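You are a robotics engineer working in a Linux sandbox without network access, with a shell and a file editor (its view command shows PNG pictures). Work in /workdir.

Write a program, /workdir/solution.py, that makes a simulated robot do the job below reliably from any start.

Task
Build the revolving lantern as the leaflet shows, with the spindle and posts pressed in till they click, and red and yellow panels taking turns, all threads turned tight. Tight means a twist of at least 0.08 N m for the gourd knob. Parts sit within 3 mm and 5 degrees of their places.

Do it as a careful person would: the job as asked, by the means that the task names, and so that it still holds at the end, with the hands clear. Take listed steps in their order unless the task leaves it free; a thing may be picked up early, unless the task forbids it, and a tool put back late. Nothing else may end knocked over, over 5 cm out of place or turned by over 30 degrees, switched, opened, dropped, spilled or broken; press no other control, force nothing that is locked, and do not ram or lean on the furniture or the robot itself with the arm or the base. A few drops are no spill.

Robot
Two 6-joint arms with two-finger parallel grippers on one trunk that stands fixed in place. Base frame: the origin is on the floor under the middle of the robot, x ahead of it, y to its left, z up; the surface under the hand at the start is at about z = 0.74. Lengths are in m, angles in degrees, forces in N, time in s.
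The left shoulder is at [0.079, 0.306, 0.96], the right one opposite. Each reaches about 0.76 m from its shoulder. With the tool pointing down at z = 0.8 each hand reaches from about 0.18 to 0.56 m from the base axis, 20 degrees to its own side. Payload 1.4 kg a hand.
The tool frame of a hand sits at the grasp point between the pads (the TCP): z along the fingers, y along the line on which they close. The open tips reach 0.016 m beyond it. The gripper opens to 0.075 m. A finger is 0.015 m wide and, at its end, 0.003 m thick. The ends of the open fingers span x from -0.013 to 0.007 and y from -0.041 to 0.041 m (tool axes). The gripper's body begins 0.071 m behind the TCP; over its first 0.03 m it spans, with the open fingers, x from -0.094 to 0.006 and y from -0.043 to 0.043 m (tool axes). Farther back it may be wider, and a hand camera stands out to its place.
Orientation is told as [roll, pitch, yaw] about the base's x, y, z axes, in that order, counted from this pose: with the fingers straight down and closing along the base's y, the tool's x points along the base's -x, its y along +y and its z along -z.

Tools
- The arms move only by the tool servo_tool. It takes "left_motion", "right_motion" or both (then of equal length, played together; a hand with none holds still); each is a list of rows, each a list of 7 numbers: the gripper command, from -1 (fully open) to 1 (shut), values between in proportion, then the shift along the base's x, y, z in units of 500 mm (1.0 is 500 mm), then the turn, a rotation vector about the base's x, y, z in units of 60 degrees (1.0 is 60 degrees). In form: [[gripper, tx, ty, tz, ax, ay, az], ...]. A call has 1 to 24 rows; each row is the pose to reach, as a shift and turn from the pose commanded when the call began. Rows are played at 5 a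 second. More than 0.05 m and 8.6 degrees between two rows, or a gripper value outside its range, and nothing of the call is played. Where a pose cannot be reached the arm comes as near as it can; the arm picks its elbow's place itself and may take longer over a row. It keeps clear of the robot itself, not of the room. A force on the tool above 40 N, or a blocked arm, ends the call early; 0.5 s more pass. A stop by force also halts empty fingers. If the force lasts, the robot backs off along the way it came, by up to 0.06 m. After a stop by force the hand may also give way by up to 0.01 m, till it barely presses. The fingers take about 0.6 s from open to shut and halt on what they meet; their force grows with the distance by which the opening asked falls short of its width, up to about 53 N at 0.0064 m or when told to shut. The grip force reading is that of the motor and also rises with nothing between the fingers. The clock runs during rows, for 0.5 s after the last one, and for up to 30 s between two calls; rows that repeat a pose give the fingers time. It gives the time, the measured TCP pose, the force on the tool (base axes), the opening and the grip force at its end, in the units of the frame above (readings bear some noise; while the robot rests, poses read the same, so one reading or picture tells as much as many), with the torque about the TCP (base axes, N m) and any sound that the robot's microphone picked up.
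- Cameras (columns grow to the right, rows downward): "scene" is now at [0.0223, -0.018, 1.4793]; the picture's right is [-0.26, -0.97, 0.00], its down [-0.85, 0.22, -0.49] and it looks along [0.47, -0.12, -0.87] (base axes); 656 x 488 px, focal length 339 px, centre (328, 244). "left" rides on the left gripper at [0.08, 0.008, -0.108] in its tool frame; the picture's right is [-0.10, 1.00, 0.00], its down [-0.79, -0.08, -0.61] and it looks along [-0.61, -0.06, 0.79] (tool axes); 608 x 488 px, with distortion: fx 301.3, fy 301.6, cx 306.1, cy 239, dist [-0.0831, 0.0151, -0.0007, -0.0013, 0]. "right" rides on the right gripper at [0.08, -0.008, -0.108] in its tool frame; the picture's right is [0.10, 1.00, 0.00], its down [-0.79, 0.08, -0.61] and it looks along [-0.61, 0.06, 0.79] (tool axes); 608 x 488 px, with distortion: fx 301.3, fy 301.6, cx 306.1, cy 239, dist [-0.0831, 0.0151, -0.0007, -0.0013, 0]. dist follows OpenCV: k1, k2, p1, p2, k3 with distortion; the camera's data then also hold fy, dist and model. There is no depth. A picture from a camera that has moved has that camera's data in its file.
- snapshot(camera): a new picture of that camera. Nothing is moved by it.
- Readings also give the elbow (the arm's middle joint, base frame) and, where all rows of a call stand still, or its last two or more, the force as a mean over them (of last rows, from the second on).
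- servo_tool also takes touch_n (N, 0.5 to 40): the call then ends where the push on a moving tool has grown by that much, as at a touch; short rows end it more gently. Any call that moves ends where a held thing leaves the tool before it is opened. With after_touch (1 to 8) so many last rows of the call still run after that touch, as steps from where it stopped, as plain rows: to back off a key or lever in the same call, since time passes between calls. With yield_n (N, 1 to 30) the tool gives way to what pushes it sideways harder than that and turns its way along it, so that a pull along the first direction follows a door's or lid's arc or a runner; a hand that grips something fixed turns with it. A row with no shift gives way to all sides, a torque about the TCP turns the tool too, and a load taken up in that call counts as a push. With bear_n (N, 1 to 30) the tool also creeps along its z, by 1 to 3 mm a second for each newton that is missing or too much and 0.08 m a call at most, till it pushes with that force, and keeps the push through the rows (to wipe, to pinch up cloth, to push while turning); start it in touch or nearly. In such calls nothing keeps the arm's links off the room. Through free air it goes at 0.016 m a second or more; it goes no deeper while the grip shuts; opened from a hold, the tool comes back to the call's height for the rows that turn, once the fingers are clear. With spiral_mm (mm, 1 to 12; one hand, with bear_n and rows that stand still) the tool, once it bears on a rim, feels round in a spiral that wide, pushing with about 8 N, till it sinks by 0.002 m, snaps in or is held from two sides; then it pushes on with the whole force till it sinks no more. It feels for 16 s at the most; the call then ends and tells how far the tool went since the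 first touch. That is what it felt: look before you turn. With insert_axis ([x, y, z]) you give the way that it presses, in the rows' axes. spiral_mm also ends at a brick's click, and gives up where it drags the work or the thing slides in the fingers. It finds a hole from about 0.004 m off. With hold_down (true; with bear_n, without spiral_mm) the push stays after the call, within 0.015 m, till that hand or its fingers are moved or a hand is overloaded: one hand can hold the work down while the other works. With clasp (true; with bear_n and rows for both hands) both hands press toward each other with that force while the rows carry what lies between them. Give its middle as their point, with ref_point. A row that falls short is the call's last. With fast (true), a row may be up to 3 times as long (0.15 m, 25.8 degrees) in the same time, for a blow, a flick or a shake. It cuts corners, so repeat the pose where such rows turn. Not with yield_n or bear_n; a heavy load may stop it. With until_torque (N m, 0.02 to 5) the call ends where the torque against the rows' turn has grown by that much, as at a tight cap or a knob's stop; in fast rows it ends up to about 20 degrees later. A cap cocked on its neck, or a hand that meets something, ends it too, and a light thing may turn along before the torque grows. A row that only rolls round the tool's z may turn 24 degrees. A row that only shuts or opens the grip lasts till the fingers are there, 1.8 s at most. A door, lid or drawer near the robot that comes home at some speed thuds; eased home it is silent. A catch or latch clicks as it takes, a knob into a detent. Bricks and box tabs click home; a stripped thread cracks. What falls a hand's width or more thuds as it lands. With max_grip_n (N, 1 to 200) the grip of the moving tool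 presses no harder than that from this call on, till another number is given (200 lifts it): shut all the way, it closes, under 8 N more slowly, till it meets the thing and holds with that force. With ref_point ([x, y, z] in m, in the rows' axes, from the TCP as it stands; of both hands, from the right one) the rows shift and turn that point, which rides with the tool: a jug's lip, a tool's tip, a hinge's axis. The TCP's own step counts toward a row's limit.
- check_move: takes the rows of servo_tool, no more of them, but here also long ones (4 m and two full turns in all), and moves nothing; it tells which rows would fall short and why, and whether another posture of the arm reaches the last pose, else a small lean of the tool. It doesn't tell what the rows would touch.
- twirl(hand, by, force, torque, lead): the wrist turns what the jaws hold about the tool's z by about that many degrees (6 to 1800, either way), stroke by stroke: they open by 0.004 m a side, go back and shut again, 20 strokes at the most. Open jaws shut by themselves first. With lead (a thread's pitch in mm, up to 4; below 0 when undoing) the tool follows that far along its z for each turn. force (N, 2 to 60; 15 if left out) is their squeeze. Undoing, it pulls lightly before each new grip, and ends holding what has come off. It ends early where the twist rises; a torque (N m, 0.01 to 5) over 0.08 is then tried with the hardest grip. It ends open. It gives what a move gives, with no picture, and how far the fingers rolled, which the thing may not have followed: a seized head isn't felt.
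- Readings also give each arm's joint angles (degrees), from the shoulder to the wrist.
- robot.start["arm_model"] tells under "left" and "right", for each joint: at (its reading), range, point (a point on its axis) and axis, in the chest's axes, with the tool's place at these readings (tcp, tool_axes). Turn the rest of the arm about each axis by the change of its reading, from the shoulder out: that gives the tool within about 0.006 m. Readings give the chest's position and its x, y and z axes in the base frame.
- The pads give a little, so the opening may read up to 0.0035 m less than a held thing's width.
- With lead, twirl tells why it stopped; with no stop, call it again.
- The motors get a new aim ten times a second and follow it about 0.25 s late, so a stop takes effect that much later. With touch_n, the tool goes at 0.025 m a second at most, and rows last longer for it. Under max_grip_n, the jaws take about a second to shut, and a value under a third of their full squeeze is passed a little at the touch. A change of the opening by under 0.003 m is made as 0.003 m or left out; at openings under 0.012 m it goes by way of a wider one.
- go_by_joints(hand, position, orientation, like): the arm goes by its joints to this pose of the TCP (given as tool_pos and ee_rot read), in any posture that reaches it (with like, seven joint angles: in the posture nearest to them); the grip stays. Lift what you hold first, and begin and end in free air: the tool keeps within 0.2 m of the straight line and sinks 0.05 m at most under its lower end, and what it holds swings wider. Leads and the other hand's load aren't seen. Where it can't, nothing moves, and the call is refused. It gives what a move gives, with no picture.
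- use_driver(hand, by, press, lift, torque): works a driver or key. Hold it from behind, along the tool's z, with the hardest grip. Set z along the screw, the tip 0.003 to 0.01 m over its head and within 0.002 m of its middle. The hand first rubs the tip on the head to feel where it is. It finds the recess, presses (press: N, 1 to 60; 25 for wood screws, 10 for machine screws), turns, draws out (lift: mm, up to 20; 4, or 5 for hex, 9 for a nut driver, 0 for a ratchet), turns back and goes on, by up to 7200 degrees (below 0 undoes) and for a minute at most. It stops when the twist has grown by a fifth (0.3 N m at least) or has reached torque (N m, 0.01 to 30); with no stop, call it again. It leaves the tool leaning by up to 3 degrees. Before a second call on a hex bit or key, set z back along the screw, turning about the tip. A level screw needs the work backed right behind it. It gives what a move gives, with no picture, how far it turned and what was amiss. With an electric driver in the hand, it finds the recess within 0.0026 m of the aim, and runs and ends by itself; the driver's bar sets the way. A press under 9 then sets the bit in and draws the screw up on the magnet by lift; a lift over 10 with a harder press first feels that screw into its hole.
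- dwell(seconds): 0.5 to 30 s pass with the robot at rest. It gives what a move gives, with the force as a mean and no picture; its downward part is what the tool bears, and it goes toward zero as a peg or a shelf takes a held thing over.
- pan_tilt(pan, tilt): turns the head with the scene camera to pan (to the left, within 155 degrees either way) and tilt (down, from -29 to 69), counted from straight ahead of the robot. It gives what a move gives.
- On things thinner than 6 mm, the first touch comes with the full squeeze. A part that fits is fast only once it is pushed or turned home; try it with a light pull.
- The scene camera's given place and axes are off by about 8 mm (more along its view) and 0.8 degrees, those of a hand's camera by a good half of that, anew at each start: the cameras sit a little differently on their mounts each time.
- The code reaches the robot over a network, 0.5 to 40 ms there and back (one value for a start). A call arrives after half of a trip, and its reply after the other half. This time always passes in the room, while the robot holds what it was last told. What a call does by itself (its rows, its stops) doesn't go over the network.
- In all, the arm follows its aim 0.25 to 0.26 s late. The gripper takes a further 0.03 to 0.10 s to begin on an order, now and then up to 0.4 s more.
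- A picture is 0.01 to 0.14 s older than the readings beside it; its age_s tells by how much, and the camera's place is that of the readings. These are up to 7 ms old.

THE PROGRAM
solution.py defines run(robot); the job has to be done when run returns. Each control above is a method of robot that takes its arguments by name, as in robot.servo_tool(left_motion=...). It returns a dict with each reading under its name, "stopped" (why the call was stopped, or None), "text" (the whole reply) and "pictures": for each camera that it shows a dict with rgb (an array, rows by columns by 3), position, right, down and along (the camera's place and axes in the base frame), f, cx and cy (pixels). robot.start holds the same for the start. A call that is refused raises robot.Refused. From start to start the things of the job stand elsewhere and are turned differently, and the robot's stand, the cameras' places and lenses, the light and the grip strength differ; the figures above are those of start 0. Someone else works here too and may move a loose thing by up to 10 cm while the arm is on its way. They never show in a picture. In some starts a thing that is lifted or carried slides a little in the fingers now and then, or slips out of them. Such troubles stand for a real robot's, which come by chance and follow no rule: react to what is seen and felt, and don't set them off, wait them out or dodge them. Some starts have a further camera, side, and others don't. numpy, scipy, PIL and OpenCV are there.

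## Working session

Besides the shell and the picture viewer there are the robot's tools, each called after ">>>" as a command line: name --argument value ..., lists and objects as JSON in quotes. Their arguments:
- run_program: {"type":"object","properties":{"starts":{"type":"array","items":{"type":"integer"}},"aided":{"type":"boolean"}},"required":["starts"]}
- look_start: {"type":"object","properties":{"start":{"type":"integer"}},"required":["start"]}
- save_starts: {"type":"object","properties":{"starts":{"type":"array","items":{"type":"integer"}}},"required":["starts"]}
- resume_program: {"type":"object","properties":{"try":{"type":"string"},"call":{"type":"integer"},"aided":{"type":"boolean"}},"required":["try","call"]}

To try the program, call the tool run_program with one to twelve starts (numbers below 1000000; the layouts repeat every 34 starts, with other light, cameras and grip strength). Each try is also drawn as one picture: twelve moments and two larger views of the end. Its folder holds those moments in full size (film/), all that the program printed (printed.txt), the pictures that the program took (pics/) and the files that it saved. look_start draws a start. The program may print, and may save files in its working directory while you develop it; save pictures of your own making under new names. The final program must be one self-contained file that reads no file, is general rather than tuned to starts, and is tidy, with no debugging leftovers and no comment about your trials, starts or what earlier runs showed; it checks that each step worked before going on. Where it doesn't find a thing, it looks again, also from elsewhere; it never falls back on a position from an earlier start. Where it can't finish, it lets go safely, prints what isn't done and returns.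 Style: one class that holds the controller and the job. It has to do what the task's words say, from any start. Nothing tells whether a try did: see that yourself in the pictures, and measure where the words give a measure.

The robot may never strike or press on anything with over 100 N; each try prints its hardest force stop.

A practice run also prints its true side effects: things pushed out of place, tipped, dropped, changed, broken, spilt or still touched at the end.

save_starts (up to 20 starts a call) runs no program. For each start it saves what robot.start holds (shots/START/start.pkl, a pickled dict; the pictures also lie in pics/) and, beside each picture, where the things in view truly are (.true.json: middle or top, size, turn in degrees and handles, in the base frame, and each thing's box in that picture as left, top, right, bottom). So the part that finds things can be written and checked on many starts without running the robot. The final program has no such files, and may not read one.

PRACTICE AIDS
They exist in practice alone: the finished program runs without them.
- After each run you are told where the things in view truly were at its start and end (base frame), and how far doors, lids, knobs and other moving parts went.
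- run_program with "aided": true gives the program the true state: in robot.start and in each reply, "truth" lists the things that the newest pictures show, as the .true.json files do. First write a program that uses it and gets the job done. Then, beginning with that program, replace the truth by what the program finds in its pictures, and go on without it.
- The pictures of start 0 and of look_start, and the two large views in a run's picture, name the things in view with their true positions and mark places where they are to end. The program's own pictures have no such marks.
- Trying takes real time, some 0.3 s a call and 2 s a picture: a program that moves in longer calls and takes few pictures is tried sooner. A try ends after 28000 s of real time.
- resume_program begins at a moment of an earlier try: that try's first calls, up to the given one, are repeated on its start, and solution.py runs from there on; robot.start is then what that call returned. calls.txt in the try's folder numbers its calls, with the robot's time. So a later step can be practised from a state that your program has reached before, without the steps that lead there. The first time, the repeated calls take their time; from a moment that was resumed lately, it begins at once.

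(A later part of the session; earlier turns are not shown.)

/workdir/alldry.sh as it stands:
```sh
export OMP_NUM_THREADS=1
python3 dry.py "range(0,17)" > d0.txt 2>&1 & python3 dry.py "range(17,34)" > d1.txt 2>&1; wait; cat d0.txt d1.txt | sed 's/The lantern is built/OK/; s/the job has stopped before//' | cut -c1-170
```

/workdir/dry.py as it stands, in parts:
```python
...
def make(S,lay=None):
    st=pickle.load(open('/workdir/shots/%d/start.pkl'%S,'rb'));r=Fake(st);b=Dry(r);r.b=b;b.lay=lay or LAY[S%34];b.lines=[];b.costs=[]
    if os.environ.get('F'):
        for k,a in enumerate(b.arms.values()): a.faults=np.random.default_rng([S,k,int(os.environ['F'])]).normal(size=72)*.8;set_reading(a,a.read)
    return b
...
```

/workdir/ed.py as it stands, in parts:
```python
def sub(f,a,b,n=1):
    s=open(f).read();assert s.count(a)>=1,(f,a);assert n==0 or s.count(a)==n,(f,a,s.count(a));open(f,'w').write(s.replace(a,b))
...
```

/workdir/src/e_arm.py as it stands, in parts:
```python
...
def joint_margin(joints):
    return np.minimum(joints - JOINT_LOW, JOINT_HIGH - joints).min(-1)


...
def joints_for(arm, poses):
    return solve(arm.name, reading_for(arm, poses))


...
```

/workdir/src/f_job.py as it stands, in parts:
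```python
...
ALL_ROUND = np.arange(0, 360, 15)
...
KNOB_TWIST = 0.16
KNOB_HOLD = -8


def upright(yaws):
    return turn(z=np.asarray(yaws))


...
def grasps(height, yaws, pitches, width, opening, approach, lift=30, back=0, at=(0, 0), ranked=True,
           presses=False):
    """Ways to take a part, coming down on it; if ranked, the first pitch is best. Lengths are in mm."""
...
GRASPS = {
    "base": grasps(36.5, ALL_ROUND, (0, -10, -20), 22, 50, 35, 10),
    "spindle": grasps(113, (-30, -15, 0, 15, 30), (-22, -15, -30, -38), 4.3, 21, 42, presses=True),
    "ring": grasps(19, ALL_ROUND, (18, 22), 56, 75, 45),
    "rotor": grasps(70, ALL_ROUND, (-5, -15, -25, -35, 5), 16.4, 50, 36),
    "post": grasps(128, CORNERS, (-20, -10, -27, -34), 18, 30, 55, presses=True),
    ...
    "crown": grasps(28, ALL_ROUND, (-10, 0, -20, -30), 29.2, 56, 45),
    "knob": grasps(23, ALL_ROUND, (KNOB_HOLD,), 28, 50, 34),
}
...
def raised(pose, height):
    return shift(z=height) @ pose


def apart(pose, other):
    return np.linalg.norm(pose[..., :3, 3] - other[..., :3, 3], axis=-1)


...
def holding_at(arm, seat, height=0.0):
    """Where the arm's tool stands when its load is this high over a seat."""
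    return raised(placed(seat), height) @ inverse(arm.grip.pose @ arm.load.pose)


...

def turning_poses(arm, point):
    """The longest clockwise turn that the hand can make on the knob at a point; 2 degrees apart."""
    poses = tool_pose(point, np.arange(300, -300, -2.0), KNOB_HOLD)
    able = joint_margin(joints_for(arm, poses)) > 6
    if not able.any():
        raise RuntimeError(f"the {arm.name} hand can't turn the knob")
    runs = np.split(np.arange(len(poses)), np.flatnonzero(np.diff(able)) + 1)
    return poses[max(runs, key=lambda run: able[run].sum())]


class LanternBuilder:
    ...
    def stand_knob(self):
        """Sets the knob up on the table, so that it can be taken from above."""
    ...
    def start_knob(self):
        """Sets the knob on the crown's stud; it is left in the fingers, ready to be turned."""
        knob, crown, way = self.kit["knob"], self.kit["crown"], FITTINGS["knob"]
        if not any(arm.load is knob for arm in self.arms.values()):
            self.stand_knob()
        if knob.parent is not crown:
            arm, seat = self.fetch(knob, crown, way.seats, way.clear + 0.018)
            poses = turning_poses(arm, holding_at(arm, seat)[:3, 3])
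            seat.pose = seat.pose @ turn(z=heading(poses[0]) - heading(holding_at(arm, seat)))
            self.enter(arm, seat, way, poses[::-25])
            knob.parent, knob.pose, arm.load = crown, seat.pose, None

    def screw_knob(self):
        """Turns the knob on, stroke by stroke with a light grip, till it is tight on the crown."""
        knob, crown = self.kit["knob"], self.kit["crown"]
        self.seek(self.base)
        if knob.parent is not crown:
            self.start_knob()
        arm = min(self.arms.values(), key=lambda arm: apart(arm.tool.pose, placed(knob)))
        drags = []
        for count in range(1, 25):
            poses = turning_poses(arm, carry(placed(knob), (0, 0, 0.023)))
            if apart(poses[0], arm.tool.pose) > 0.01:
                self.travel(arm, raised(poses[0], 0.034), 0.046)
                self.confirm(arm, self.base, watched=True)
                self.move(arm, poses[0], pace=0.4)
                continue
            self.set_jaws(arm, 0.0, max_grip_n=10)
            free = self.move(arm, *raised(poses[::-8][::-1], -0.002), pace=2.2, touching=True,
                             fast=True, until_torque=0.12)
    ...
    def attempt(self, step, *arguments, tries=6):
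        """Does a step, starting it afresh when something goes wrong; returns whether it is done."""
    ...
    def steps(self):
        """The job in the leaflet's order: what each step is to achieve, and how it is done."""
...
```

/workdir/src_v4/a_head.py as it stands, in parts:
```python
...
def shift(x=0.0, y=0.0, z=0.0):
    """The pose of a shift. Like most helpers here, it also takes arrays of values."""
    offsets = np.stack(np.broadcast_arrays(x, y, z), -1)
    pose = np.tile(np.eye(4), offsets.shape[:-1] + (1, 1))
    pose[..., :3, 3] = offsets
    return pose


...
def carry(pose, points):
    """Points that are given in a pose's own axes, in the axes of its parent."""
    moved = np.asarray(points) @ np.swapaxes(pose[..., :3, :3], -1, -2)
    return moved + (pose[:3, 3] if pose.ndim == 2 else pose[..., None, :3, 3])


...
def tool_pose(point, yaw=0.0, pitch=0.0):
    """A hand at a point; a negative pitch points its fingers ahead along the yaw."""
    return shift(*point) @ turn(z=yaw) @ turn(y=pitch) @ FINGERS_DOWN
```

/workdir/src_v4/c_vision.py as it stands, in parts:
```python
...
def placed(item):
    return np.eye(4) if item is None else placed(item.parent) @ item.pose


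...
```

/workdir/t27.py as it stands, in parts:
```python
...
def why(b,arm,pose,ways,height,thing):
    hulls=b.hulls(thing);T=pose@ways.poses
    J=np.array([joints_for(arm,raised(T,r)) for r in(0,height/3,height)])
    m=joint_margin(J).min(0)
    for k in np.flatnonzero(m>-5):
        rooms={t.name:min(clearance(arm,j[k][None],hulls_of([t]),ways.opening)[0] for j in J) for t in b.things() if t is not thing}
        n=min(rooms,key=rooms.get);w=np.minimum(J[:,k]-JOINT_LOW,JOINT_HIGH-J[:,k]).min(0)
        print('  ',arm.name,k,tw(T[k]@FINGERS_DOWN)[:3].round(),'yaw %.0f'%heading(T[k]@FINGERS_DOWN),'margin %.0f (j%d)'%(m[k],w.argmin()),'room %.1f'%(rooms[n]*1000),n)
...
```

```bash
cd /workdir && cat src/c_vision.py && cat devrun.py && cat ed.py && cat vdev.py
```

```text
# ---------------------------------------------------------------- solids and frames

COLOURS = {name: np.array(tone) for name, tone in {
    "table": (-0.13, -0.10, 5.0), "maroon": (0.33, 0.05, 4.35), "gold": (0.20, 0.68, 4.8),
    "wood": (0.16, 0.36, 4.8), "rack": (0.24, 0.26, 4.4), "red": (0.80, 0.15, 4.4),
    "yellow": (0.18, 0.65, 4.7), "steel": (0.05, 0.06, 4.8), "paper": (0.05, 0.05, 5.3),
    "drum": (0.04, 0.16, 4.9), "finger": (0.03, 0.03, 4.0),
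}.items()}
TONE_WEIGHT = np.array([1.0, 1.0, 0.3])


def polygon(radius, sides=20, start=0.0):
    angles = start * DEG + np.arange(sides) * 2 * np.pi / sides
    return radius * np.c_[np.cos(angles), np.sin(angles)]


def rectangle(x0, x1, y0, y1):
    return np.array([[x0, y0], [x1, y0], [x1, y1], [x0, y1]], float)


def solid(colour, lower, z0, z1, upper=None, place=None, traced=True):
    """A convex solid between two outlines (mm, anticlockwise). Untraced ones only hide others."""
    upper = lower if upper is None else upper
    n = len(lower)
    corners = np.r_[np.c_[lower, np.full(n, z0)], np.c_[upper, np.full(n, z1)]] * MM
    corners = corners if place is None else carry(place, corners)
    i, j = np.arange(n), (np.arange(n) + 1) % n
    normals = np.cross(corners[j + n] - corners[i], corners[i + n] - corners[j])
    axis = np.cross(corners[1] - corners[0], corners[2] - corners[1])
    normals = np.r_[normals, [-axis, axis]]
    normals /= np.linalg.norm(normals, axis=1, keepdims=True)
    return Record(
        colour=colour, corners=corners, normals=normals, traced=traced,
        offsets=(normals @ corners.T).max(1),
        edges=np.r_[np.c_[i, j], np.c_[i + n, j + n], np.c_[j, j + n]],
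        faces=np.r_[np.c_[i, i * 0 + n], np.c_[i, i * 0 + n + 1], np.c_[i, j]])


def lathe(colour, profile, sides=20, place=None, traced=True):
    """Solids of a turned shape; the profile lists (height, radius) in mm."""
    return [solid(colour, polygon(r0, sides), z0, z1, polygon(r1, sides), place, traced)
            for (z0, r0), (z1, r1) in zip(profile, profile[1:]) if z1 > z0]


def frame(pose, parent=None, solids=(), doubt=None):
    """A frame that may carry solids. Its doubt, a covariance in its own axes, lets a fit move it."""
    return Record(pose=pose, parent=parent, solids=list(solids), doubt=doubt,
                  seen=0.0, count=0, total=0)


def lineage(item):
    return [] if item is None else [item] + lineage(item.parent)


def rides_on(item, other):
    return any(link is other for link in lineage(item))


def placed(item):
    return np.eye(4) if item is None else placed(item.parent) @ item.pose


def hang(item, parent):
    """Gives the frame another parent and leaves it where it is."""
    item.pose, item.parent = inverse(placed(parent)) @ placed(item), parent


# ---------------------------------------------------------------- pictures

def camera_pose(picture):
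    pose = shift(*picture["position"])
    axes = np.c_[picture["right"], picture["down"], picture["along"]]
    pose[:3, :3] = Rotation.from_matrix(axes).as_matrix()
    return pose


def make_view(picture, eye, bodies=()):
    """An undistorted picture with its tones (two of colour, one of brightness), seen from eye."""
    rgb = np.asarray(picture["rgb"], np.float32)
    focal, centre = picture["f"], np.array([picture["cx"], picture["cy"]])
    if picture.get("dist") is not None:
        lens = np.array([[focal, 0, centre[0]], [0, picture.get("fy", focal), centre[1]], [0, 0, 1]])
        flat = np.array([[focal, 0, centre[0] + 24], [0, focal, centre[1] + 16], [0, 0, 1]])
        size = (rgb.shape[1] + 48, rgb.shape[0] + 32)
        maps = cv2.initUndistortRectifyMap(lens, np.asarray(picture["dist"], float), None, flat,
                                           size, cv2.CV_32FC1)
        valid = ((maps[0] > 1) & (maps[0] < rgb.shape[1] - 2)
                 & (maps[1] > 1) & (maps[1] < rgb.shape[0] - 2))
        rgb = cv2.remap(rgb, *maps, cv2.INTER_CUBIC, borderMode=cv2.BORDER_REPLICATE).clip(0, 255)
        centre = centre + (24, 16)
    else:
        valid = np.ones(rgb.shape[:2], bool)
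    rgb = cv2.GaussianBlur(rgb, (0, 0), 0.6)
    log = np.log(rgb + 10)
    tones = np.dstack([log[..., 0] - log[..., 1], log[..., 1] - log[..., 2], log.mean(2)])
    coarse = cv2.resize(tones, None, fx=0.125, fy=0.125, interpolation=cv2.INTER_AREA).reshape(-1, 3)
    blueness = -coarse @ (1, 2, 0)
    on_table_top = blueness > max(np.percentile(blueness, 96) - 0.16, 0.1)
    if on_table_top.mean() > 0.03:
        tones += (COLOURS["table"] - np.median(coarse[on_table_top], axis=0)).astype(np.float32)
    return Record(rgb=rgb, tones=tones, valid=valid.astype(np.float32), focal=focal,
                  centre=centre - 0.5, eye=eye, bodies=list(bodies))


def project(view, points):
    """Pixels of points that are given in the camera's axes."""
    return view.centre + view.focal * points[..., :2] / np.maximum(points[..., 2:], 1e-3)


def pixels_of(view, points):
    return project(view, carry(inverse(placed(view.eye)), points))


def rays_of(view, pixels):
    return np.c_[(pixels - view.centre) / view.focal, np.ones(len(pixels))]


def on_level(view, pixels, height):
    """The points at a height that are seen at these pixels."""
    eye = placed(view.eye)
    rays = rays_of(view, pixels) @ eye[:3, :3].T
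    return eye[:3, 3] + rays * (height - eye[2, 3]) / np.minimum(rays[:, 2:], -1e-3)


def sample(image, pixels):
    flat = np.asarray(pixels, np.float32).reshape(-1, 2)
    rows = len(flat) // 1024 + 1
    table = np.zeros((rows * 1024, 2), np.float32)
    table[:len(flat)] = flat
    values = cv2.remap(image, table.reshape(rows, 1024, 2), None, cv2.INTER_LINEAR, borderValue=0)
    return values.reshape(rows * 1024, -1)[:len(flat)].reshape(pixels.shape[:-1] + image.shape[2:])


def cast(view, pixels, bodies):
    """Depth, expected tones and the solid's id at these pixels; the table lies behind it all."""
    rays = rays_of(view, pixels)
    depth, owner = np.full(len(pixels), 9.0), np.zeros(len(pixels), int)
    tones = np.tile(COLOURS["table"], (len(pixels), 1))
    to_eye = inverse(placed(view.eye))
    across, down = pixels.T.copy()
    for body in bodies:
        pose = placed(body)
        relative = to_eye @ pose
        origin = inverse(relative)[:3, 3]
        for part in body.solids:
            outline = project(view, carry(relative, part.corners))
            low, high = outline.min(0), outline.max(0)
            near = np.flatnonzero((across >= low[0]) & (across <= high[0])
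                                  & (down >= low[1]) & (down <= high[1]))
            if not len(near):
                continue
            slope = rays[near] @ (relative[:3, :3] @ part.normals.T)
            crossing = (part.offsets - part.normals @ origin) / np.where(slope == 0, 1e-12, slope)
            entries = np.where(slope < 0, crossing, -9)
            entry, face = entries.max(1), entries.argmax(1)
            hit = (entry < np.where(slope >= 0, crossing, 9).min(1)) & (entry > 0.01)
            hit &= entry < depth[near]
            depth[near[hit]], owner[near[hit]] = entry[hit], id(part)
            tones[near[hit]] = COLOURS[part.colour]
            if part.colour != "finger":
                tones[near[hit], 2] += 0.45 * (part.normals[face[hit]] @ pose[2, :3] - 1)
    return depth, tones, owner


def outline(view, body, spacing):
    """Points on those of the body's edges that face the camera, whether hidden or not."""
    relative = inverse(placed(view.eye)) @ placed(body)
    origin = inverse(relative)[:3, 3]
    lines, owners = [np.zeros((0, 2, 3))], []
    for part in body.solids:
        if part.traced:
            facing = (part.normals @ origin > part.offsets)[part.faces]
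            sharp = (part.normals[part.faces].prod(1).sum(1) < 0.7) & facing.all(1)
            lines.append(part.corners[part.edges[sharp | (facing[:, 0] != facing[:, 1])]])
            owners += [id(part)] * len(lines[-1])
    lines = np.concatenate(lines)
    seen = carry(relative, lines)
    keep = (seen[..., 2] > 0.03).all(1)
    lines, owners, ends = lines[keep], np.array(owners, int)[keep], project(view, seen[keep])
    lengths = np.linalg.norm(ends[:, 1] - ends[:, 0], axis=1).clip(1e-6, 900)
    bounds = np.r_[0, np.cumsum(lengths)]
    marks = np.arange(spacing / 2, bounds[-1], spacing)
    line = np.searchsorted(bounds, marks) - 1
    along = ((marks - bounds[line]) / lengths[line])[:, None]
    points = lines[line, 0] * (1 - along) + lines[line, 1] * along
    normals = (ends[line, 1] - ends[line, 0]) @ np.array([[0, 1], [-1, 0]])
    normals /= np.linalg.norm(normals, axis=1, keepdims=True)
    seen = carry(relative, points)
    pixels = project(view, seen)
    keep = sample(view.valid, pixels) > 0.99
    return points[keep], pixels[keep], normals[keep], seen[keep, 2], owners[line][keep]


def trace(view, bodies, spacing=4.0):
    """Points on the bodies' visible edges, with the change of tone expected across each."""
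    outlines = [outline(view, body, spacing) for body in bodies]
    index = np.repeat(np.arange(len(bodies)), [len(entry[0]) for entry in outlines])
    points, pixels, normals, distance, owner = map(np.concatenate, zip(*outlines))
    depth, tones, hit = cast(view, np.r_[pixels - 1.2 * normals, pixels + 1.2 * normals], view.bodies)
    depth, tones, own = depth.reshape(2, -1), tones.reshape(2, -1, 3), hit.reshape(2, -1) == owner
    change = (tones[1] - tones[0]) * TONE_WEIGHT
    slack = 1.5 * MM + 4 * distance / view.focal
    keep = (depth > distance - np.where(own, 4, 1) * slack).all(0)
    keep &= (depth.min(0) < distance + 2 * slack) & (np.linalg.norm(change, axis=1) > 0.09)
    return Record(bodies=bodies, index=index[keep], points=points[keep], pixels=pixels[keep],
                  normals=normals[keep], change=change[keep])


def evidence(view, normals, expected, pixels):
    """How well (0 to 1) the picture shows each edge point's change of tone at its pixels."""
    step = 1.5 * normals[:, None]
    change = (sample(view.tones, pixels + step) - sample(view.tones, pixels - step)) * TONE_WEIGHT
    size = np.linalg.norm(expected, axis=1)[:, None]
    along = np.einsum("nkc,nc->nk", change, expected) / size
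    agreement = along / (np.sqrt(np.einsum("nkc,nkc->nk", change, change)) + 0.02)
    inside = sample(view.valid, pixels + step) * sample(view.valid, pixels - step) > 0.99
    return np.clip(along / (0.6 * size), 0, 1) * np.clip(1.25 * agreement, 0, 1) * inside


def match(view, edges, reach):
    """For each edge point, the pixel of the picture's edge along its normal, and a weight."""
    offsets = np.arange(-reach - 1, reach + 1.01, 0.5)
    pixels = edges.pixels[:, None] + offsets[:, None] * edges.normals[:, None]
    profile = sample(view.rgb, pixels)
    slope = np.linalg.norm(profile[:, 2:] - profile[:, :-2], axis=2)
    before, middle, after = slope[:, :-2], slope[:, 1:-1], slope[:, 2:]
    offsets = offsets[2:-2]
    support = evidence(view, edges.normals, edges.change, pixels[:, 2:-2])
    score = support * (middle >= before) * (middle > after) * np.sqrt(middle / (middle + 15))
    best = (score * np.exp(-0.5 * (offsets / reach) ** 2)).argmax(1)
    pick = np.arange(len(best)), best
    curve = np.minimum(before[pick] - 2 * middle[pick] + after[pick], -1e-6)
    fine = np.clip(0.25 * (before[pick] - after[pick]) / curve, -0.25, 0.25)
    goals = edges.pixels + (offsets[best] + fine)[:, None] * edges.normals
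    return goals, np.where(score[pick] > 0.15, support[pick], 0)


def edge_rows(view, edges, free):
    """The edge points' present pixels, and how they move along their normals with each frame."""
    eye = placed(view.eye)
    poses = np.array([placed(body) for body in edges.bodies])[edges.index]
    points = np.einsum("nij,nj->ni", poses[:, :3, :3], edges.points) + poses[:, :3, 3]
    seen = carry(inverse(eye), points)
    depth = np.maximum(seen[:, 2:], 1e-3)
    pull = np.c_[edges.normals, -(edges.normals * seen[:, :2]).sum(1, keepdims=True) / depth]
    pull = (pull * view.focal / depth) @ eye[:3, :3].T
    rows = np.zeros((len(points), 6 * len(free)))
    for k, item in enumerate(free):
        signs = np.array([int(rides_on(body, item)) - rides_on(view.eye, item)
                          for body in edges.bodies])[edges.index, None]
        pose = placed(item)
        rows[:, 6 * k:6 * k + 3] = signs * pull @ pose[:3, :3]
        rows[:, 6 * k + 3:6 * k + 6] = signs * np.cross(points - pose[:3, 3], pull) @ pose[:3, :3]
    return project(view, seen), rows


def adjust(found, free, priors, scale):
    """Moves the free frames so that the edge points meet their matches, ignoring strays."""
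    stiffness = block_diag(*[inverse(item.doubt) for item in free])
    for _ in range(4):
        normal = stiffness.copy()
        pull = -stiffness @ np.concatenate([to_twist(inverse(prior) @ item.pose)
                                            for prior, item in zip(priors, free)])
        for view, edges, goals, weights in found:
            pixels, rows = edge_rows(view, edges, free)
            miss = ((goals - pixels) * edges.normals).sum(1)
            weights = weights / (1 + (miss / scale) ** 2) ** 2 / max(scale, 1.5) ** 2
            normal += rows.T @ (rows * weights[:, None])
            pull += rows.T @ (weights * miss)
        step = np.linalg.solve(normal, pull)
        for k, item in enumerate(free):
            item.pose = item.pose @ from_twist(step[6 * k:6 * k + 6])
    return inverse(normal)


def patches(edges, size=8, most=48):
    """Sets of neighbouring edge points, shared out so that small bodies have their say."""
    generator = np.random.default_rng(0)
    labels = np.unique(np.c_[edges.index, edges.pixels // 48], axis=0, return_inverse=True)[1].ravel()
    groups = [np.flatnonzero(labels == label) for label in np.unique(labels)]
    groups = np.array([group[np.linspace(0, len(group) - 1, size).astype(int)]
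                       for group in groups if len(group) >= 5], int).reshape(-1, size)
    owners = edges.index[groups[:, 0]]
    ranks = generator.random(len(groups)) * np.sqrt(np.bincount(owners)[owners])
    return groups[np.argsort(ranks)[:most]]


def rough_fit(view, bodies, free):
    """Searches all that the frames' doubts allow for the poses that best explain the picture."""
    edges = trace(view, bodies)
    groups = patches(edges)
    if not len(groups):
        return
    root = np.linalg.cholesky(block_diag(*[item.doubt for item in free]))
    moves = np.stack([edge_rows(view, Record(**{**vars(edges), "normals": edges.normals * 0 + axis}),
                                free)[1][groups].mean(1) @ root for axis in np.eye(2)], 1)
    modes = np.linalg.svd(moves.reshape(-1, len(root)), full_matrices=False)[2][:10]
    moves = moves @ modes.T
    half = int(np.clip(1.5 * np.percentile(np.linalg.norm(moves, axis=2), 85), 4, 32))
    steps, members = 2.0 * np.arange(-half, half + 1), groups.ravel()
    maps = evidence(view, edges.normals[members], edges.change[members],
< truncated lines 304-356 >
    """A mask of the pixels that these bodies cover, with a small margin."""
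    mask = np.zeros(view.valid.shape, np.uint8)
    for body in bodies:
        relative = inverse(placed(view.eye)) @ placed(body)
        for part in body.solids:
            corners = carry(relative, part.corners)
            if corners[:, 2].min() > 0.01:
                hull = cv2.convexHull(np.round(project(view, corners)).astype(np.int32))
                cv2.fillConvexPoly(mask, hull, 1)
    return np.maximum(cv2.dilate(mask, np.ones((5, 5))), 1 - view.valid).astype(np.float32)


def in_sight(view, points):
    """Whether points on the table are in the picture, with none of the known bodies near them."""
    return sample(1 - covered(view, view.bodies), pixels_of(view, points)) > 0.99


def likeness(tones, expected):
    difference = (tones - expected) * TONE_WEIGHT
    return np.exp(-(difference ** 2).sum(-1) / (2 * (0.1 + 0.2 * abs(expected[..., :2]).max(-1)) ** 2))


def swatches(view, bodies, count=90):
    """Points on the bodies with their expected tones, and points of the table close around."""
    corners = pixels_of(view, np.concatenate([carry(placed(body), part.corners)
                                              for body in bodies for part in body.solids]))
    low, high = corners.min(0), corners.max(0)
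    low, high = low - 0.12 * (high - low) - 2, high + 0.12 * (high - low) + 2
    pixels = np.column_stack(grid(*np.linspace(low, high, 44).T))
    depth, tones, _ = cast(view, pixels, bodies)
    inside = (depth < 9).reshape(44, 44).astype(np.uint8)
    beside = cv2.dilate(inside, np.ones((7, 7))) > cv2.dilate(inside, np.ones((3, 3)))
    chosen = [np.random.default_rng(0).permutation(np.flatnonzero(mask))[:count]
              for mask in (inside, beside)]
    points = carry(placed(view.eye), rays_of(view, pixels[chosen[0]]) * depth[chosen[0], None])
    return points, tones[chosen[0]], on_level(view, pixels[chosen[1]], TABLE)


def colour_scores(view, bodies, offsets, hidden):
    """How well (0 to 1) the picture shows the bodies' colours when they are shifted by offsets."""
    points, tones, beside = swatches(view, bodies)
    scores = np.ones(len(offsets))
    for spots, expected, unknown in ((points, tones, 0.15), (beside, COLOURS["table"], 0.6)):
        pixels = pixels_of(view, spots + offsets[:, None])
        blind = np.maximum(sample(hidden, pixels), 1 - sample(view.valid, pixels))
        value = (likeness(sample(view.tones, pixels), expected) * (1 - blind) + unknown * blind).mean(1)
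        scores *= value if spots is points else 0.4 + 0.6 * value
    return scores


def locate(view, bodies, region, rests, step=0.004):
    """Where in a region (x0, x1, y0, y1) of the table the bodies' colours are best seen.

    Gives a score (0 to 1) and a pose for each resting pose of the first body, which carries
    the others, the best first. What view.bodies cover is left out.
    """
    root = bodies[0]
    hidden = covered(view, [body for body in view.bodies if not rides_on(body, root)])
    colours = {part.colour for body in bodies for part in body.solids}
    alike = np.max([likeness(view.tones, COLOURS[colour]) for colour in colours], 0) * (1 - hidden)
    x, y = grid(np.arange(*region[:2], step), np.arange(*region[2:], step))
    middle = np.array([x.mean(), y.mean(), TABLE])
    offsets = np.c_[x, y, np.full(len(x), TABLE)] - middle
    root.pose = shift(*middle) @ rests[len(rests) // 2]
    spots = swatches(view, bodies, 16)[0]
    rough = sample(alike.astype(np.float32), pixels_of(view, spots + offsets[:, None])).sum(1)
    offsets = offsets[np.argsort(-rough)[:2500]]
    found = []
    for rest in rests:
        root.pose = shift(*middle) @ rest
        scores = colour_scores(view, bodies, offsets, hidden)
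        found.append((scores.max(), shift(*offsets[scores.argmax()]) @ root.pose))
    return sorted(found, key=lambda entry: -entry[0])


def redness(view, panel):
    """How many more red than yellow pixels the view shows on a panel's paper."""
    x, z = grid(np.linspace(-0.03, 0.03, 30), np.linspace(0.01, 0.114, 50))
    pixels = np.unique(pixels_of(view, carry(placed(panel), np.c_[x, 0 * x, z])).round(), axis=0)
    pixels = pixels[(cast(view, pixels, view.bodies)[2] == id(panel.solids[1]))
                    & (sample(view.valid, pixels) > 0.99)]
    tones = sample(view.tones, pixels)
    return (likeness(tones, COLOURS["red"]) - likeness(tones, COLOURS["yellow"])).sum()


def retoned(view, tones):
    return Record(**{**vars(view), "tones": tones.astype(np.float32)})


def red_as_yellow(view):
    """The view as it would be if all red paper were yellow."""
    red = likeness(view.tones, COLOURS["red"]) > likeness(view.tones, COLOURS["rack"])
    return retoned(view, np.where(red[..., None], COLOURS["yellow"], view.tones))


def fingers_only(view):
    """The view as it would be with nothing but the table behind the fingers."""
    share = np.sqrt(likeness(view.tones, COLOURS["finger"]))[..., None]
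    return retoned(view, share * COLOURS["finger"] + (1 - share) * COLOURS["table"])
"""Development wrapper: logs calls and looks, keeps checkpoints."""
exec(open('/workdir/vdev.py').read())
import traceback
LOG=open('log.txt','w');VIEWS=[]
def log(*a):
    print(*a,file=LOG);LOG.flush()
class Proxy:
    def __init__(s,robot): s._r=robot;s.start=robot.start;s.Refused=robot.Refused;s.n=0;s.truth=robot.start.get('truth');s.pics=[]
    def __getattr__(s,name):
        def call(**k):
            s.n+=1
            try: r=getattr(s._r,name)(**k)
            except s.Refused as e:
                log('#%d'%s.n,name,'REFUSED',e);raise
            if name=='snapshot': s.truth=r.get('truth');s.pics=s.pics[-1:]+[r['pictures'][k['camera']]];return r
            if name=='check_move': return r
            hs=[h for h in SIDE if h+'_motion' in k or k.get('hand')==h];o=''
            for h in hs:
                rows=k.get(h+'_motion')
                if rows: o+=' %s %drows g%.0f d%s r%s'%(h[0],len(rows),(1-rows[-1][0])*37.5,(np.array(rows[-1][1:4])*500).round(1),(np.array(rows[-1][4:])*60).round(1))
                o+=' -> %s F%s M%s w%.1f'%((np.array(r[h+'_tool_pos'])*1000).round(1),r[h+'_ft_force'],r[h+'_moment'],r[h+'_gripper_width']*1000)
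            ex={a:b for a,b in r.items() if not a.startswith(('left_','right_','chest','head')) and a not in('t','text','truth','pictures') and 'allow' not in a and b is not None}
            log('  #%d t%.1f %s%s'%(s.n,r.get('t',0),'' if name=='servo_tool' else name,o),{a:b for a,b in k.items() if 'motion' not in a} or '',ex or '')
            return r
        return call
class Dev(LanternBuilder):
    def dump(s,tag,view=None):
        st={k:v for k,v in vars(s).items() if k not in('robot','reply')}
        views=view if isinstance(view,list) else [view] if view else []
        pickle.dump(dict(state=st,pics=s.robot.pics[-len(views):] if views else [],truth=s.robot.truth,eyes=[v.eye for v in views],n=s.robot.n),open('%s_%03d.pkl'%(tag,s.robot.n),'wb'))
    def look(s,arm,*a,**k):
        t0=time.process_time();T=arm.tool.pose.copy();G=arm.grip.pose.copy();B={n:placed(t) for n,t in s.kit.items()}
        for t in s.kit.values(): t.total=0
        pre=pickle.dumps({k:v for k,v in vars(s).items() if k not in('robot','reply')});v=super().look(arm,*a,**k)
        pickle.dump(dict(state=pre,hand=arm.name,loose=[t.name for t in a],k=k),open('pre_%03d.pkl'%s.robot.n,'wb'))
        log('LOOK #%d %s %.2fs tool%s'%(s.robot.n,arm.name,time.process_time()-t0,tw(inverse(T)@arm.tool.pose)),'grip%s'%tw(inverse(G)@arm.grip.pose) if arm.load else '',
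            'all %.2f'%(sum(t.count for t in s.kit.values() if t.total)/max(1,sum(t.total for t in s.kit.values()))),
            ' '.join('%s:%.2f/%d%s'%(n.replace(' ',''),t.seen,t.total,'(%.1f)'%(1000*np.linalg.norm(placed(t)[:3,3]-B[n][:3,3]))) for n,t in s.kit.items() if t.total>10 and(t.parent is None or t is arm.load or any(t is x for x in a))))
        s.dump('post',s.views[-(2 if k.get('watched') else 1):])
        return v
    def hand_view(s,arm):
        v=super().hand_view(arm);VIEWS[:]=VIEWS[-1:]+[v];return v
    @property
    def views(s): return VIEWS
    def report(s,thing,seat,tag=''): log('rel'+tag,thing.name,tw(inverse(placed(seat))@placed(thing)),'seen %.2f'%thing.seen)
    def height(s,arm,seat): s.report(arm.load,seat);return super().height(arm,seat)
    def let_go(s,arm,seat,*a):
        t=arm.load;super().let_go(arm,seat,*a);s.report(t,seat,'eased')
    def find_load(s,arm,views):
        G=arm.grip.pose;r=super().find_load(arm,views)
        if r is not G: log('SLID',arm.load.name,tw(inverse(G)@r))
        return r
    def attempt(s,step,*a,**k):
        def wrapped(*a):
            try: step(*a)
            except (RuntimeError,s.robot.Refused) as e:
                log('TROUBLE',e,[f.name for f in traceback.extract_tb(e.__traceback__)][1:]);s.mark('trouble');raise
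        r=super().attempt(wrapped,*a,**k)
        if step.__name__ not in('park','back_off'): s.mark(str(a[0]) if a and isinstance(a[0],str) else step.__name__)
        return r
    def plans(s,thing,starts,*a,**k):
        t0=time.process_time();r=super().plans(thing,starts,*a,**k);p=min(r,key=lambda p:p.cost)
        log('PLAN',thing.name,len(starts),'%.1fs cost %.1f'%(time.process_time()-t0,p.cost),*((p.arm.name,tw(placed(thing)@p.grasp@FINGERS_DOWN),tw(a[0][p.goal]@p.grasp@FINGERS_DOWN)) if p.cost<1e9 else ()));return r
    def find(s,view,thing,near=None):
        t0=time.process_time();r=super().find(view,thing,near);log('FIND',thing.name,r,'%.1fs seen %.2f/%d'%(time.process_time()-t0,thing.seen,thing.total),tw(thing.pose));return r
    def mark(s,tag):
        log('=== MARK',tag,'call',s.robot.n,'t',s.reply['t']);s.dump('mark_'+tag.replace(' ','_'))
    @classmethod
    def make(cls,robot,resume=None):
        p=Proxy(robot)
        if resume is None: return cls(p)
        s=cls.__new__(cls);d=pickle.load(open(glob.glob('/workdir/runs/'+resume)[0],'rb'));s.pressed_in=set();s.pressing=None;s.generator=np.random.default_rng(0);vars(s).update(d['state']);s.robot=p;p.n=d['n']
        for t in s.kit.values():
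            t.hulls=KINDS[t.kind][1];t.haunts=getattr(t,'haunts',[])
            if t.kind!='panel': t.solids=KINDS[t.kind][0]()
        if 't' in robot.start: s.note(robot.start)
        return s
def guarded(f):
    def run(robot):
        try: f(robot)
        except Exception:
            log(traceback.format_exc());print(traceback.format_exc()[-200:])
    return run
def sub(f,a,b,n=1):
    s=open(f).read();assert s.count(a)>=1,(f,a);assert n==0 or s.count(a)==n,(f,a,s.count(a));open(f,'w').write(s.replace(a,b))
A='/workdir/src/a_head.py';C='/workdir/src/c_vision.py';D='/workdir/src/d_parts.py';E='/workdir/src/e_arm.py';J='/workdir/src/f_job.py'
import glob,pickle,json,time,os,sys
for _f in sorted(glob.glob('/workdir/src/[a-z]_*.py')):
    exec(compile(open(_f).read(),_f,'exec'))
from PIL import Image,ImageDraw
np.set_printoptions(precision=3,suppress=True,linewidth=170)
def tw(T): t=to_twist(T);return np.r_[t[:3]/MM,t[3:]/DEG].round(2)
def draw(view,bodies,s=2,box=None,rot=True):
    im=cv2.resize(view.rgb.astype('u1'),None,fx=s,fy=s,interpolation=cv2.INTER_CUBIC)
    e=trace(view,bodies,2.5) if bodies else None
    if e is not None and len(e.pixels):
        g,w=match(view,e,2);o=np.linalg.norm(g-e.pixels,axis=1)
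        for p,oo,ww in zip(e.pixels,o,w):
            c=(0,255,0) if ww>.3 and abs(oo)<.7 else (255,255,0) if ww>.3 else (255,0,255)
            q=np.round((p+.5)*s-.5).astype(int)
            if 0<=q[0]<im.shape[1]-1 and 0<=q[1]<im.shape[0]-1: im[q[1]:q[1]+(s>2)+1,q[0]:q[0]+(s>2)+1]=c
    if box is not None:
        box=np.maximum(np.array(box),0).astype(int);im=im[box[1]*s:box[3]*s,box[0]*s:box[2]*s]
    return (im[::-1,::-1] if rot else im).copy()
def around(view,body,m=12):
    p=pixels_of(view,carry(placed(body),np.concatenate([s.corners for s in body.solids])))
    return np.r_[p.min(0)-m,p.max(0)+m]
def sheet(ims,cols=2,out='/workdir/v/m.png'):
    h=max(i.shape[0] for i in ims);w=max(i.shape[1] for i in ims)
    M=np.zeros((h*((len(ims)+cols-1)//cols),w*cols,3),'u1')
    for k,i in enumerate(ims): M[k//cols*h:k//cols*h+i.shape[0],k%cols*w:k%cols*w+i.shape[1]]=i
    Image.fromarray(M).save(out)
def shape_fit2(P,keys,items,iters=3,reach=2.5,prior=3.0,spacing=3):
    """items: (sights, free, priors); sights: (view, body, make)"""
    P=dict(P);P0=dict(P)
    for it in range(iters):
        cache={}
        def get(make):
            if make not in cache:
                S=make(P);ed=lambda S:np.concatenate([s.corners[s.edges] for s in S if s.traced]);A=ed(S)
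                cache[make]=S,A,np.stack([(ed(make({**P,k:P[k]+.05}))-A)/.05 for k in keys],-1)
            return cache[make]
        H=np.eye(len(keys))/prior**2;g=np.array([(P0[k]-P[k])/prior**2 for k in keys]);res=[]
        for sights,free,pri in items:
            for view,body,make in sights:
                if make: body.solids=get(make)[0]
            for _ in range(2):
                found=[];mk=[]
                for view,body,make in sights:
                    e=trace(view,[body],spacing)
                    if len(e.pixels)<5: continue
                    found.append((view,e,*match(view,e,reach)));mk.append(make)
                adjust(found,free,pri,reach/2.5)
            st=block_diag(*[inverse(f.doubt) for f in free])
            dr=np.concatenate([to_twist(inverse(p)@f.pose) for p,f in zip(pri,free)])
            Hpp=st.copy();Hps=np.zeros((len(st),len(keys)));gp=-st@dr
            for (view,e,goal,w),make in zip(found,mk):
                px,Jp=edge_rows(view,e,free);Js=np.zeros((len(px),len(keys)))
                if make:
                    S,A,dA=get(make)
                    d=A[:,1]-A[:,0];L=(d*d).sum(1)+1e-14
                    t=(((e.points[:,None]-A[:,0])*d).sum(2)/L).clip(0,1)
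                    j=np.linalg.norm(e.points[:,None]-A[:,0]-t[...,None]*d,axis=2).argmin(1);t=t[np.arange(len(j)),j][:,None,None]
                    dP=dA[j,0]*(1-t)+dA[j,1]*t
                    loose=frame(np.eye(4),e.bodies[0]);e2=Record(**{**vars(e),'bodies':[loose]})
                    Js=np.einsum('ni,nik->nk',edge_rows(view,e2,[loose])[1][:,:3],dP)
                miss=((goal-px)*e.normals).sum(1);w=w/(1+(miss/(reach/2.5))**2)**2/1.2**2
                Hpp+=Jp.T@(Jp*w[:,None]);Hps+=Jp.T@(Js*w[:,None]);gp+=Jp.T@(w*miss)
                H+=Js.T@(Js*w[:,None]);g+=Js.T@(w*miss);res.append(miss[w>.1])
            H-=Hps.T@np.linalg.solve(Hpp,Hps);g-=Hps.T@np.linalg.solve(Hpp,gp)
        for k,x in zip(keys,np.linalg.solve(H,g)): P[k]+=x
    sd=np.sqrt(np.diag(np.linalg.inv(H)));res=np.concatenate(res)
    print('rms %.3f n %d'%(res.std(),len(res)),' '.join('%s=%.2f(%.2f)'%(k,P[k],s) for k,s in zip(keys,sd)))
    for sights,_,_ in items:
        for v,b,make in sights:
            if make: b.solids=make(P)
    return P
```

```bash
cd /workdir && F=1 python3 dry.py "[25]" v | cut -c1-200
```

```text
25 Not done: the job has stopped before the knob is screwed tight; the la sim 489 cpu 7 calls 297 base [310. -50. -15.] ba:r0 ri:r8 pa2:r6 pa6:r6 kn:r8 kn:r3
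    take base right 0.1 t15
    take spindle left 1.4 t31
    take ring right 7.7 t56
    take rotor right 1.0 t81
    take post 1 left 2.9 t104
    take post 2 left 2.7 t132
    take post 3 left 0.8 t162
    take post 4 left 1.8 t186
    take post 5 left 1.0 t210
    take post 6 left 0.0 t234
    take panel 2 right 5.5 t263
    take panel 5 right 3.5 t288
    take panel 1 right 1.4 t314
    take panel 6 right 6.1 t340
    take panel 4 right 3.2 t366
    take panel 3 right 1.4 t392
    take crown left 1.4 t417
    take knob right 7.9 t447
    take knob right 3.4 t465
      TROUBLE () no hand can bring the knob to its place ['start_knob', 'fetch', 'prepare']
```

```bash
cd /workdir && cat > t47.py <<'EOF'
from t27 import *
b=make(25)
for aim,*step in b.steps():
    if 'knob' in aim: break
    assert b.attempt(*step)
b.stand_knob()
t=b.kit['knob'];print(tw(t.pose),tw(placed(b.kit['crown'])))
print('pick')
for a in b.arms.values(): why(b,a,placed(t),GRASPS['knob'],.034,t)
print('place')
for a in b.arms.values(): why(b,a,placed(b.kit['crown'])@FITTINGS['knob'].seats[0],GRASPS['knob'],.034,t)
EOF
F=1 python3 t47.py
```

```text
[ 299.95 -480.13  740.      0.      0.      0.  ] [310.13 -50.06 899.7    0.     0.   -15.  ]
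pick
   right 0 [ 299. -480.  763.] yaw 0 margin 49 (j3) room 6.8 base
   right 1 [ 299. -480.  763.] yaw 15 margin 48 (j3) room 6.8 base
   right 2 [ 299. -481.  763.] yaw 30 margin 46 (j3) room 6.8 base
   right 3 [ 299. -481.  763.] yaw 45 margin 38 (j5) room 6.8 base
   right 4 [ 299. -481.  763.] yaw 60 margin 23 (j5) room 6.8 base
   right 5 [ 300. -481.  763.] yaw 75 margin 8 (j5) room 6.8 base
   right 14 [ 301. -479.  763.] yaw -150 margin 10 (j5) room 6.8 base
   right 15 [ 301. -479.  763.] yaw -135 margin 26 (j5) room 6.8 base
   right 16 [ 301. -479.  763.] yaw -120 margin 41 (j5) room 6.8 base
   right 17 [ 300. -479.  763.] yaw -105 margin 47 (j3) room 6.8 base
   right 18 [ 300. -479.  763.] yaw -90 margin 48 (j3) room 6.8 base
   right 19 [ 300. -479.  763.] yaw -75 margin 50 (j3) room 6.8 base
   right 20 [ 299. -479.  763.] yaw -60 margin 50 (j3) room 6.8 base
   right 21 [ 299. -479.  763.] yaw -45 margin 51 (j3) room 6.8 base
   right 22 [ 299. -479.  763.] yaw -30 margin 51 (j3) room 6.8 base
   right 23 [ 299. -480.  763.] yaw -15 margin 50 (j3) room 6.8 base
place
   right 0 [309. -50. 962.] yaw -15 margin -0 (j3) room 11.5 crown
   right 1 [309. -50. 962.] yaw 0 margin 1 (j3) room 11.5 crown
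   right 2 [309. -50. 962.] yaw 15 margin 2 (j3) room 11.5 crown
   right 3 [309. -51. 962.] yaw 30 margin 3 (j3) room 11.5 crown
   right 4 [309. -51. 962.] yaw 45 margin 3 (j3) room 11.5 crown
   right 5 [309. -51. 962.] yaw 60 margin 3 (j3) room 11.5 crown
   right 6 [310. -51. 962.] yaw 75 margin 2 (j3) room 11.5 crown
   right 7 [310. -51. 962.] yaw 90 margin 1 (j3) room 11.5 crown
   right 8 [310. -51. 962.] yaw 105 margin -1 (j3) room 11.5 crown
   right 9 [311. -51. 962.] yaw 120 margin -3 (j3) room 11.5 crown
   right 10 [311. -51. 962.] yaw 135 margin -5 (j3) room 11.6 crown
   right 22 [309. -49. 962.] yaw -45 margin -4 (j3) room 11.6 crown
   right 23 [309. -49. 962.] yaw -30 margin -2 (j3) room 11.6 crown
```

```bash
cd /workdir && cat > t48.py <<'EOF'
from dry import *
b=make(25);arm=b.arms['right']
print(b.robot.start['arm_model']['right'] if 0 else [j['range'] for j in b.robot.start['arm_model']['right']['joints']] if 'joints' in b.robot.start['arm_model']['right'] else b.robot.start['arm_model']['right'].keys())
for site in((.316,-.048),(.30,-.07),(.33,-.03),(.35,-.05),(.28,-.05),(.316,.03)):
  print('site',site)
  for pitch in(-8,-12,-16,-20,-25):
    L=[];M=[]
    for s in range(200):
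        arm.faults=np.random.default_rng(s).normal(size=72)
        poses=tool_pose((*site,.9625),np.arange(300,-300,-2.),pitch)
        able=joint_margin(joints_for(arm,poses))>6
        runs=np.split(np.arange(len(poses)),np.flatnonzero(np.diff(able))+1)
        L.append(2*max(able[r].sum() for r in runs));M.append(joint_margin(joints_for(arm,raised(poses,.034))).max())
    print('  ',pitch,'stroke',np.percentile(L,[0,2,10,50,90]),'best margin hover',np.percentile(M,[0,2,10,50]).round(1))
EOF
python3 t48.py
```

```text
dict_keys(['at', 'range', 'point', 'axis', 'slides', 'tcp', 'tool_axes'])
site (0.316, -0.048)
   -8 stroke [114.  179.8 208.  230.  230. ] best margin hover [ 0.8  4.4  6.3 11.1]
   -12 stroke [142.   175.92 192.   224.   226.  ] best margin hover [ 6.3 10.1 11.9 16.8]
   -16 stroke [150.   173.92 186.   216.   222.  ] best margin hover [11.7 15.6 17.4 22.3]
   -20 stroke [154.   171.96 180.   204.   216.  ] best margin hover [17.  20.9 22.8 27.6]
   -25 stroke [156.   169.96 176.   194.   208.2 ] best margin hover [23.6 27.5 29.5 34.2]
site (0.3, -0.07)
   -8 stroke [146.   207.76 228.   230.   232.  ] best margin hover [ 3.   6.9  8.6 13.6]
   -12 stroke [156.   193.84 209.8  226.   226.  ] best margin hover [ 7.9 11.8 13.7 18.5]
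   -16 stroke [160.   185.92 197.8  220.   222.  ] best margin hover [12.8 16.6 18.6 23.4]
   -20 stroke [162.   179.96 189.8  212.   218.  ] best margin hover [17.7 21.5 23.7 28.3]
   -25 stroke [162.   175.96 182.   202.   210.  ] best margin hover [23.8 27.6 30.1 34.5]
site (0.33, -0.03)
   -8 stroke [ 54.   135.96 177.8  228.   230.  ] best margin hover [-1.9  1.1  3.4  8.5]
   -12 stroke [122. 154. 176. 216. 226.] best margin hover [ 4.2  7.7  9.7 14.5]
   -16 stroke [138.   159.96 172.   201.   222.  ] best margin hover [10.1 13.9 15.7 20.5]
   -20 stroke [146.   161.96 172.   193.   212.  ] best margin hover [15.9 19.7 21.5 26.5]
   -25 stroke [152. 162. 170. 186. 202.] best margin hover [23.  26.9 28.8 33.6]
site (0.35, -0.05)
   -8 stroke [ 52.   135.92 172.   228.   230.  ] best margin hover [-2.   0.8  3.1  8.3]
   -12 stroke [122. 152. 172. 214. 226.] best margin hover [ 4.1  7.5  9.6 14.5]
   -16 stroke [138.   159.96 172.   200.   222.  ] best margin hover [10.  13.9 15.6 20.5]
   -20 stroke [146.  162.  171.8 192.  212. ] best margin hover [15.8 19.7 21.4 26.4]
   -25 stroke [152. 162. 170. 186. 202.] best margin hover [22.9 26.8 28.7 33.6]
site (0.28, -0.05)
   -8 stroke [146.   205.76 228.   230.   232.  ] best margin hover [ 3.   6.7  8.6 13.5]
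   -12 stroke [158.   191.84 209.8  226.   226.  ] best margin hover [ 7.9 11.8 13.7 18.5]
   -16 stroke [160.   183.92 197.8  220.   222.  ] best margin hover [12.8 16.6 18.6 23.4]
   -20 stroke [160.   179.96 189.8  212.   216.2 ] best margin hover [17.7 21.5 23.7 28.3]
   -25 stroke [160.   175.96 182.   202.   210.  ] best margin hover [23.8 27.6 30.1 34.5]
site (0.316, 0.03)
   -8 stroke [  0.    0.   14.4 172.  228. ] best margin hover [-15.5 -11.   -5.3   1.9]
   -12 stroke [ 58.   101.96 125.8  174.   214.  ] best margin hover [-2.6  0.7  3.9  9.5]
   -16 stroke [110. 130. 144. 173. 198.] best margin hover [ 6.   9.  11.5 16.5]
   -20 stroke [126.  142.  151.8 172.  192. ] best margin hover [12.8 16.3 18.3 23.2]
   -25 stroke [138.  148.  155.8 170.  186. ] best margin hover [20.8 24.8 26.4 31.3]
```

```bash
cd /workdir && python3 - <<'EOF'
from ed import *
sub(J,"KNOB_HOLD = -8\n","")
sub(J,'grasps(23, ALL_ROUND, (KNOB_HOLD,), 28, 50, 34)','grasps(23, ALL_ROUND, (-14,), 28, 50, 34)')
sub(J,'''def turning_poses(arm, point):
    """The longest clockwise turn that the hand can make on the knob at a point; 2 degrees apart."""
    poses = tool_pose(point, np.arange(300, -300, -2.0), KNOB_HOLD)
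''','''def turning_poses(arm, knob):
    """The longest clockwise turn that the hand can make on the knob in a place; 2 degrees apart."""
    poses = shift(*placed(knob)[:3, 3]) @ upright(np.arange(300, -300, -2.0)) @ GRASPS["knob"].poses[0]
''')
sub(J,"turning_poses(arm, holding_at(arm, seat)[:3, 3])","turning_poses(arm, seat)")
sub(J,"turning_poses(arm, carry(placed(knob), (0, 0, 0.023)))","turning_poses(arm, knob)")
EOF
grep -n "KNOB_HOLD" src/*.py *.py | head; F=1 python3 dry.py "[25,3]"; F=2 bash alldry.sh | grep -v "^[0-9]* OK"
```

```text
25 The lantern is built. sim 616 cpu 9 calls 363 base [310. -50. -15.] ba:r0 ri:r8 pa2:r6 pa6:r6 kn:r8 kn:r3 kn:r2
3 The lantern is built. sim 571 cpu 8 calls 324 base [305. -63. -14.] ri:r8 pa5:r4 pa4:r4 kn:r4 kn:r2
      TROUBLE () no hand can bring the knob to its place ['stand_knob', 'prepare']
15 Not done:  the crown is fitted; the later st sim 428 cpu 12 calls 256 base [320. -60. -17.] ba:r1 ri:r8 pa1:r5 pa3:r5
      TROUBLE ('crown',) the right hand finds no free way ['fetch', 'take', 'take', 'travel']
      TROUBLE () no hand can bring the knob to its place ['stand_knob', 'prepare']
```

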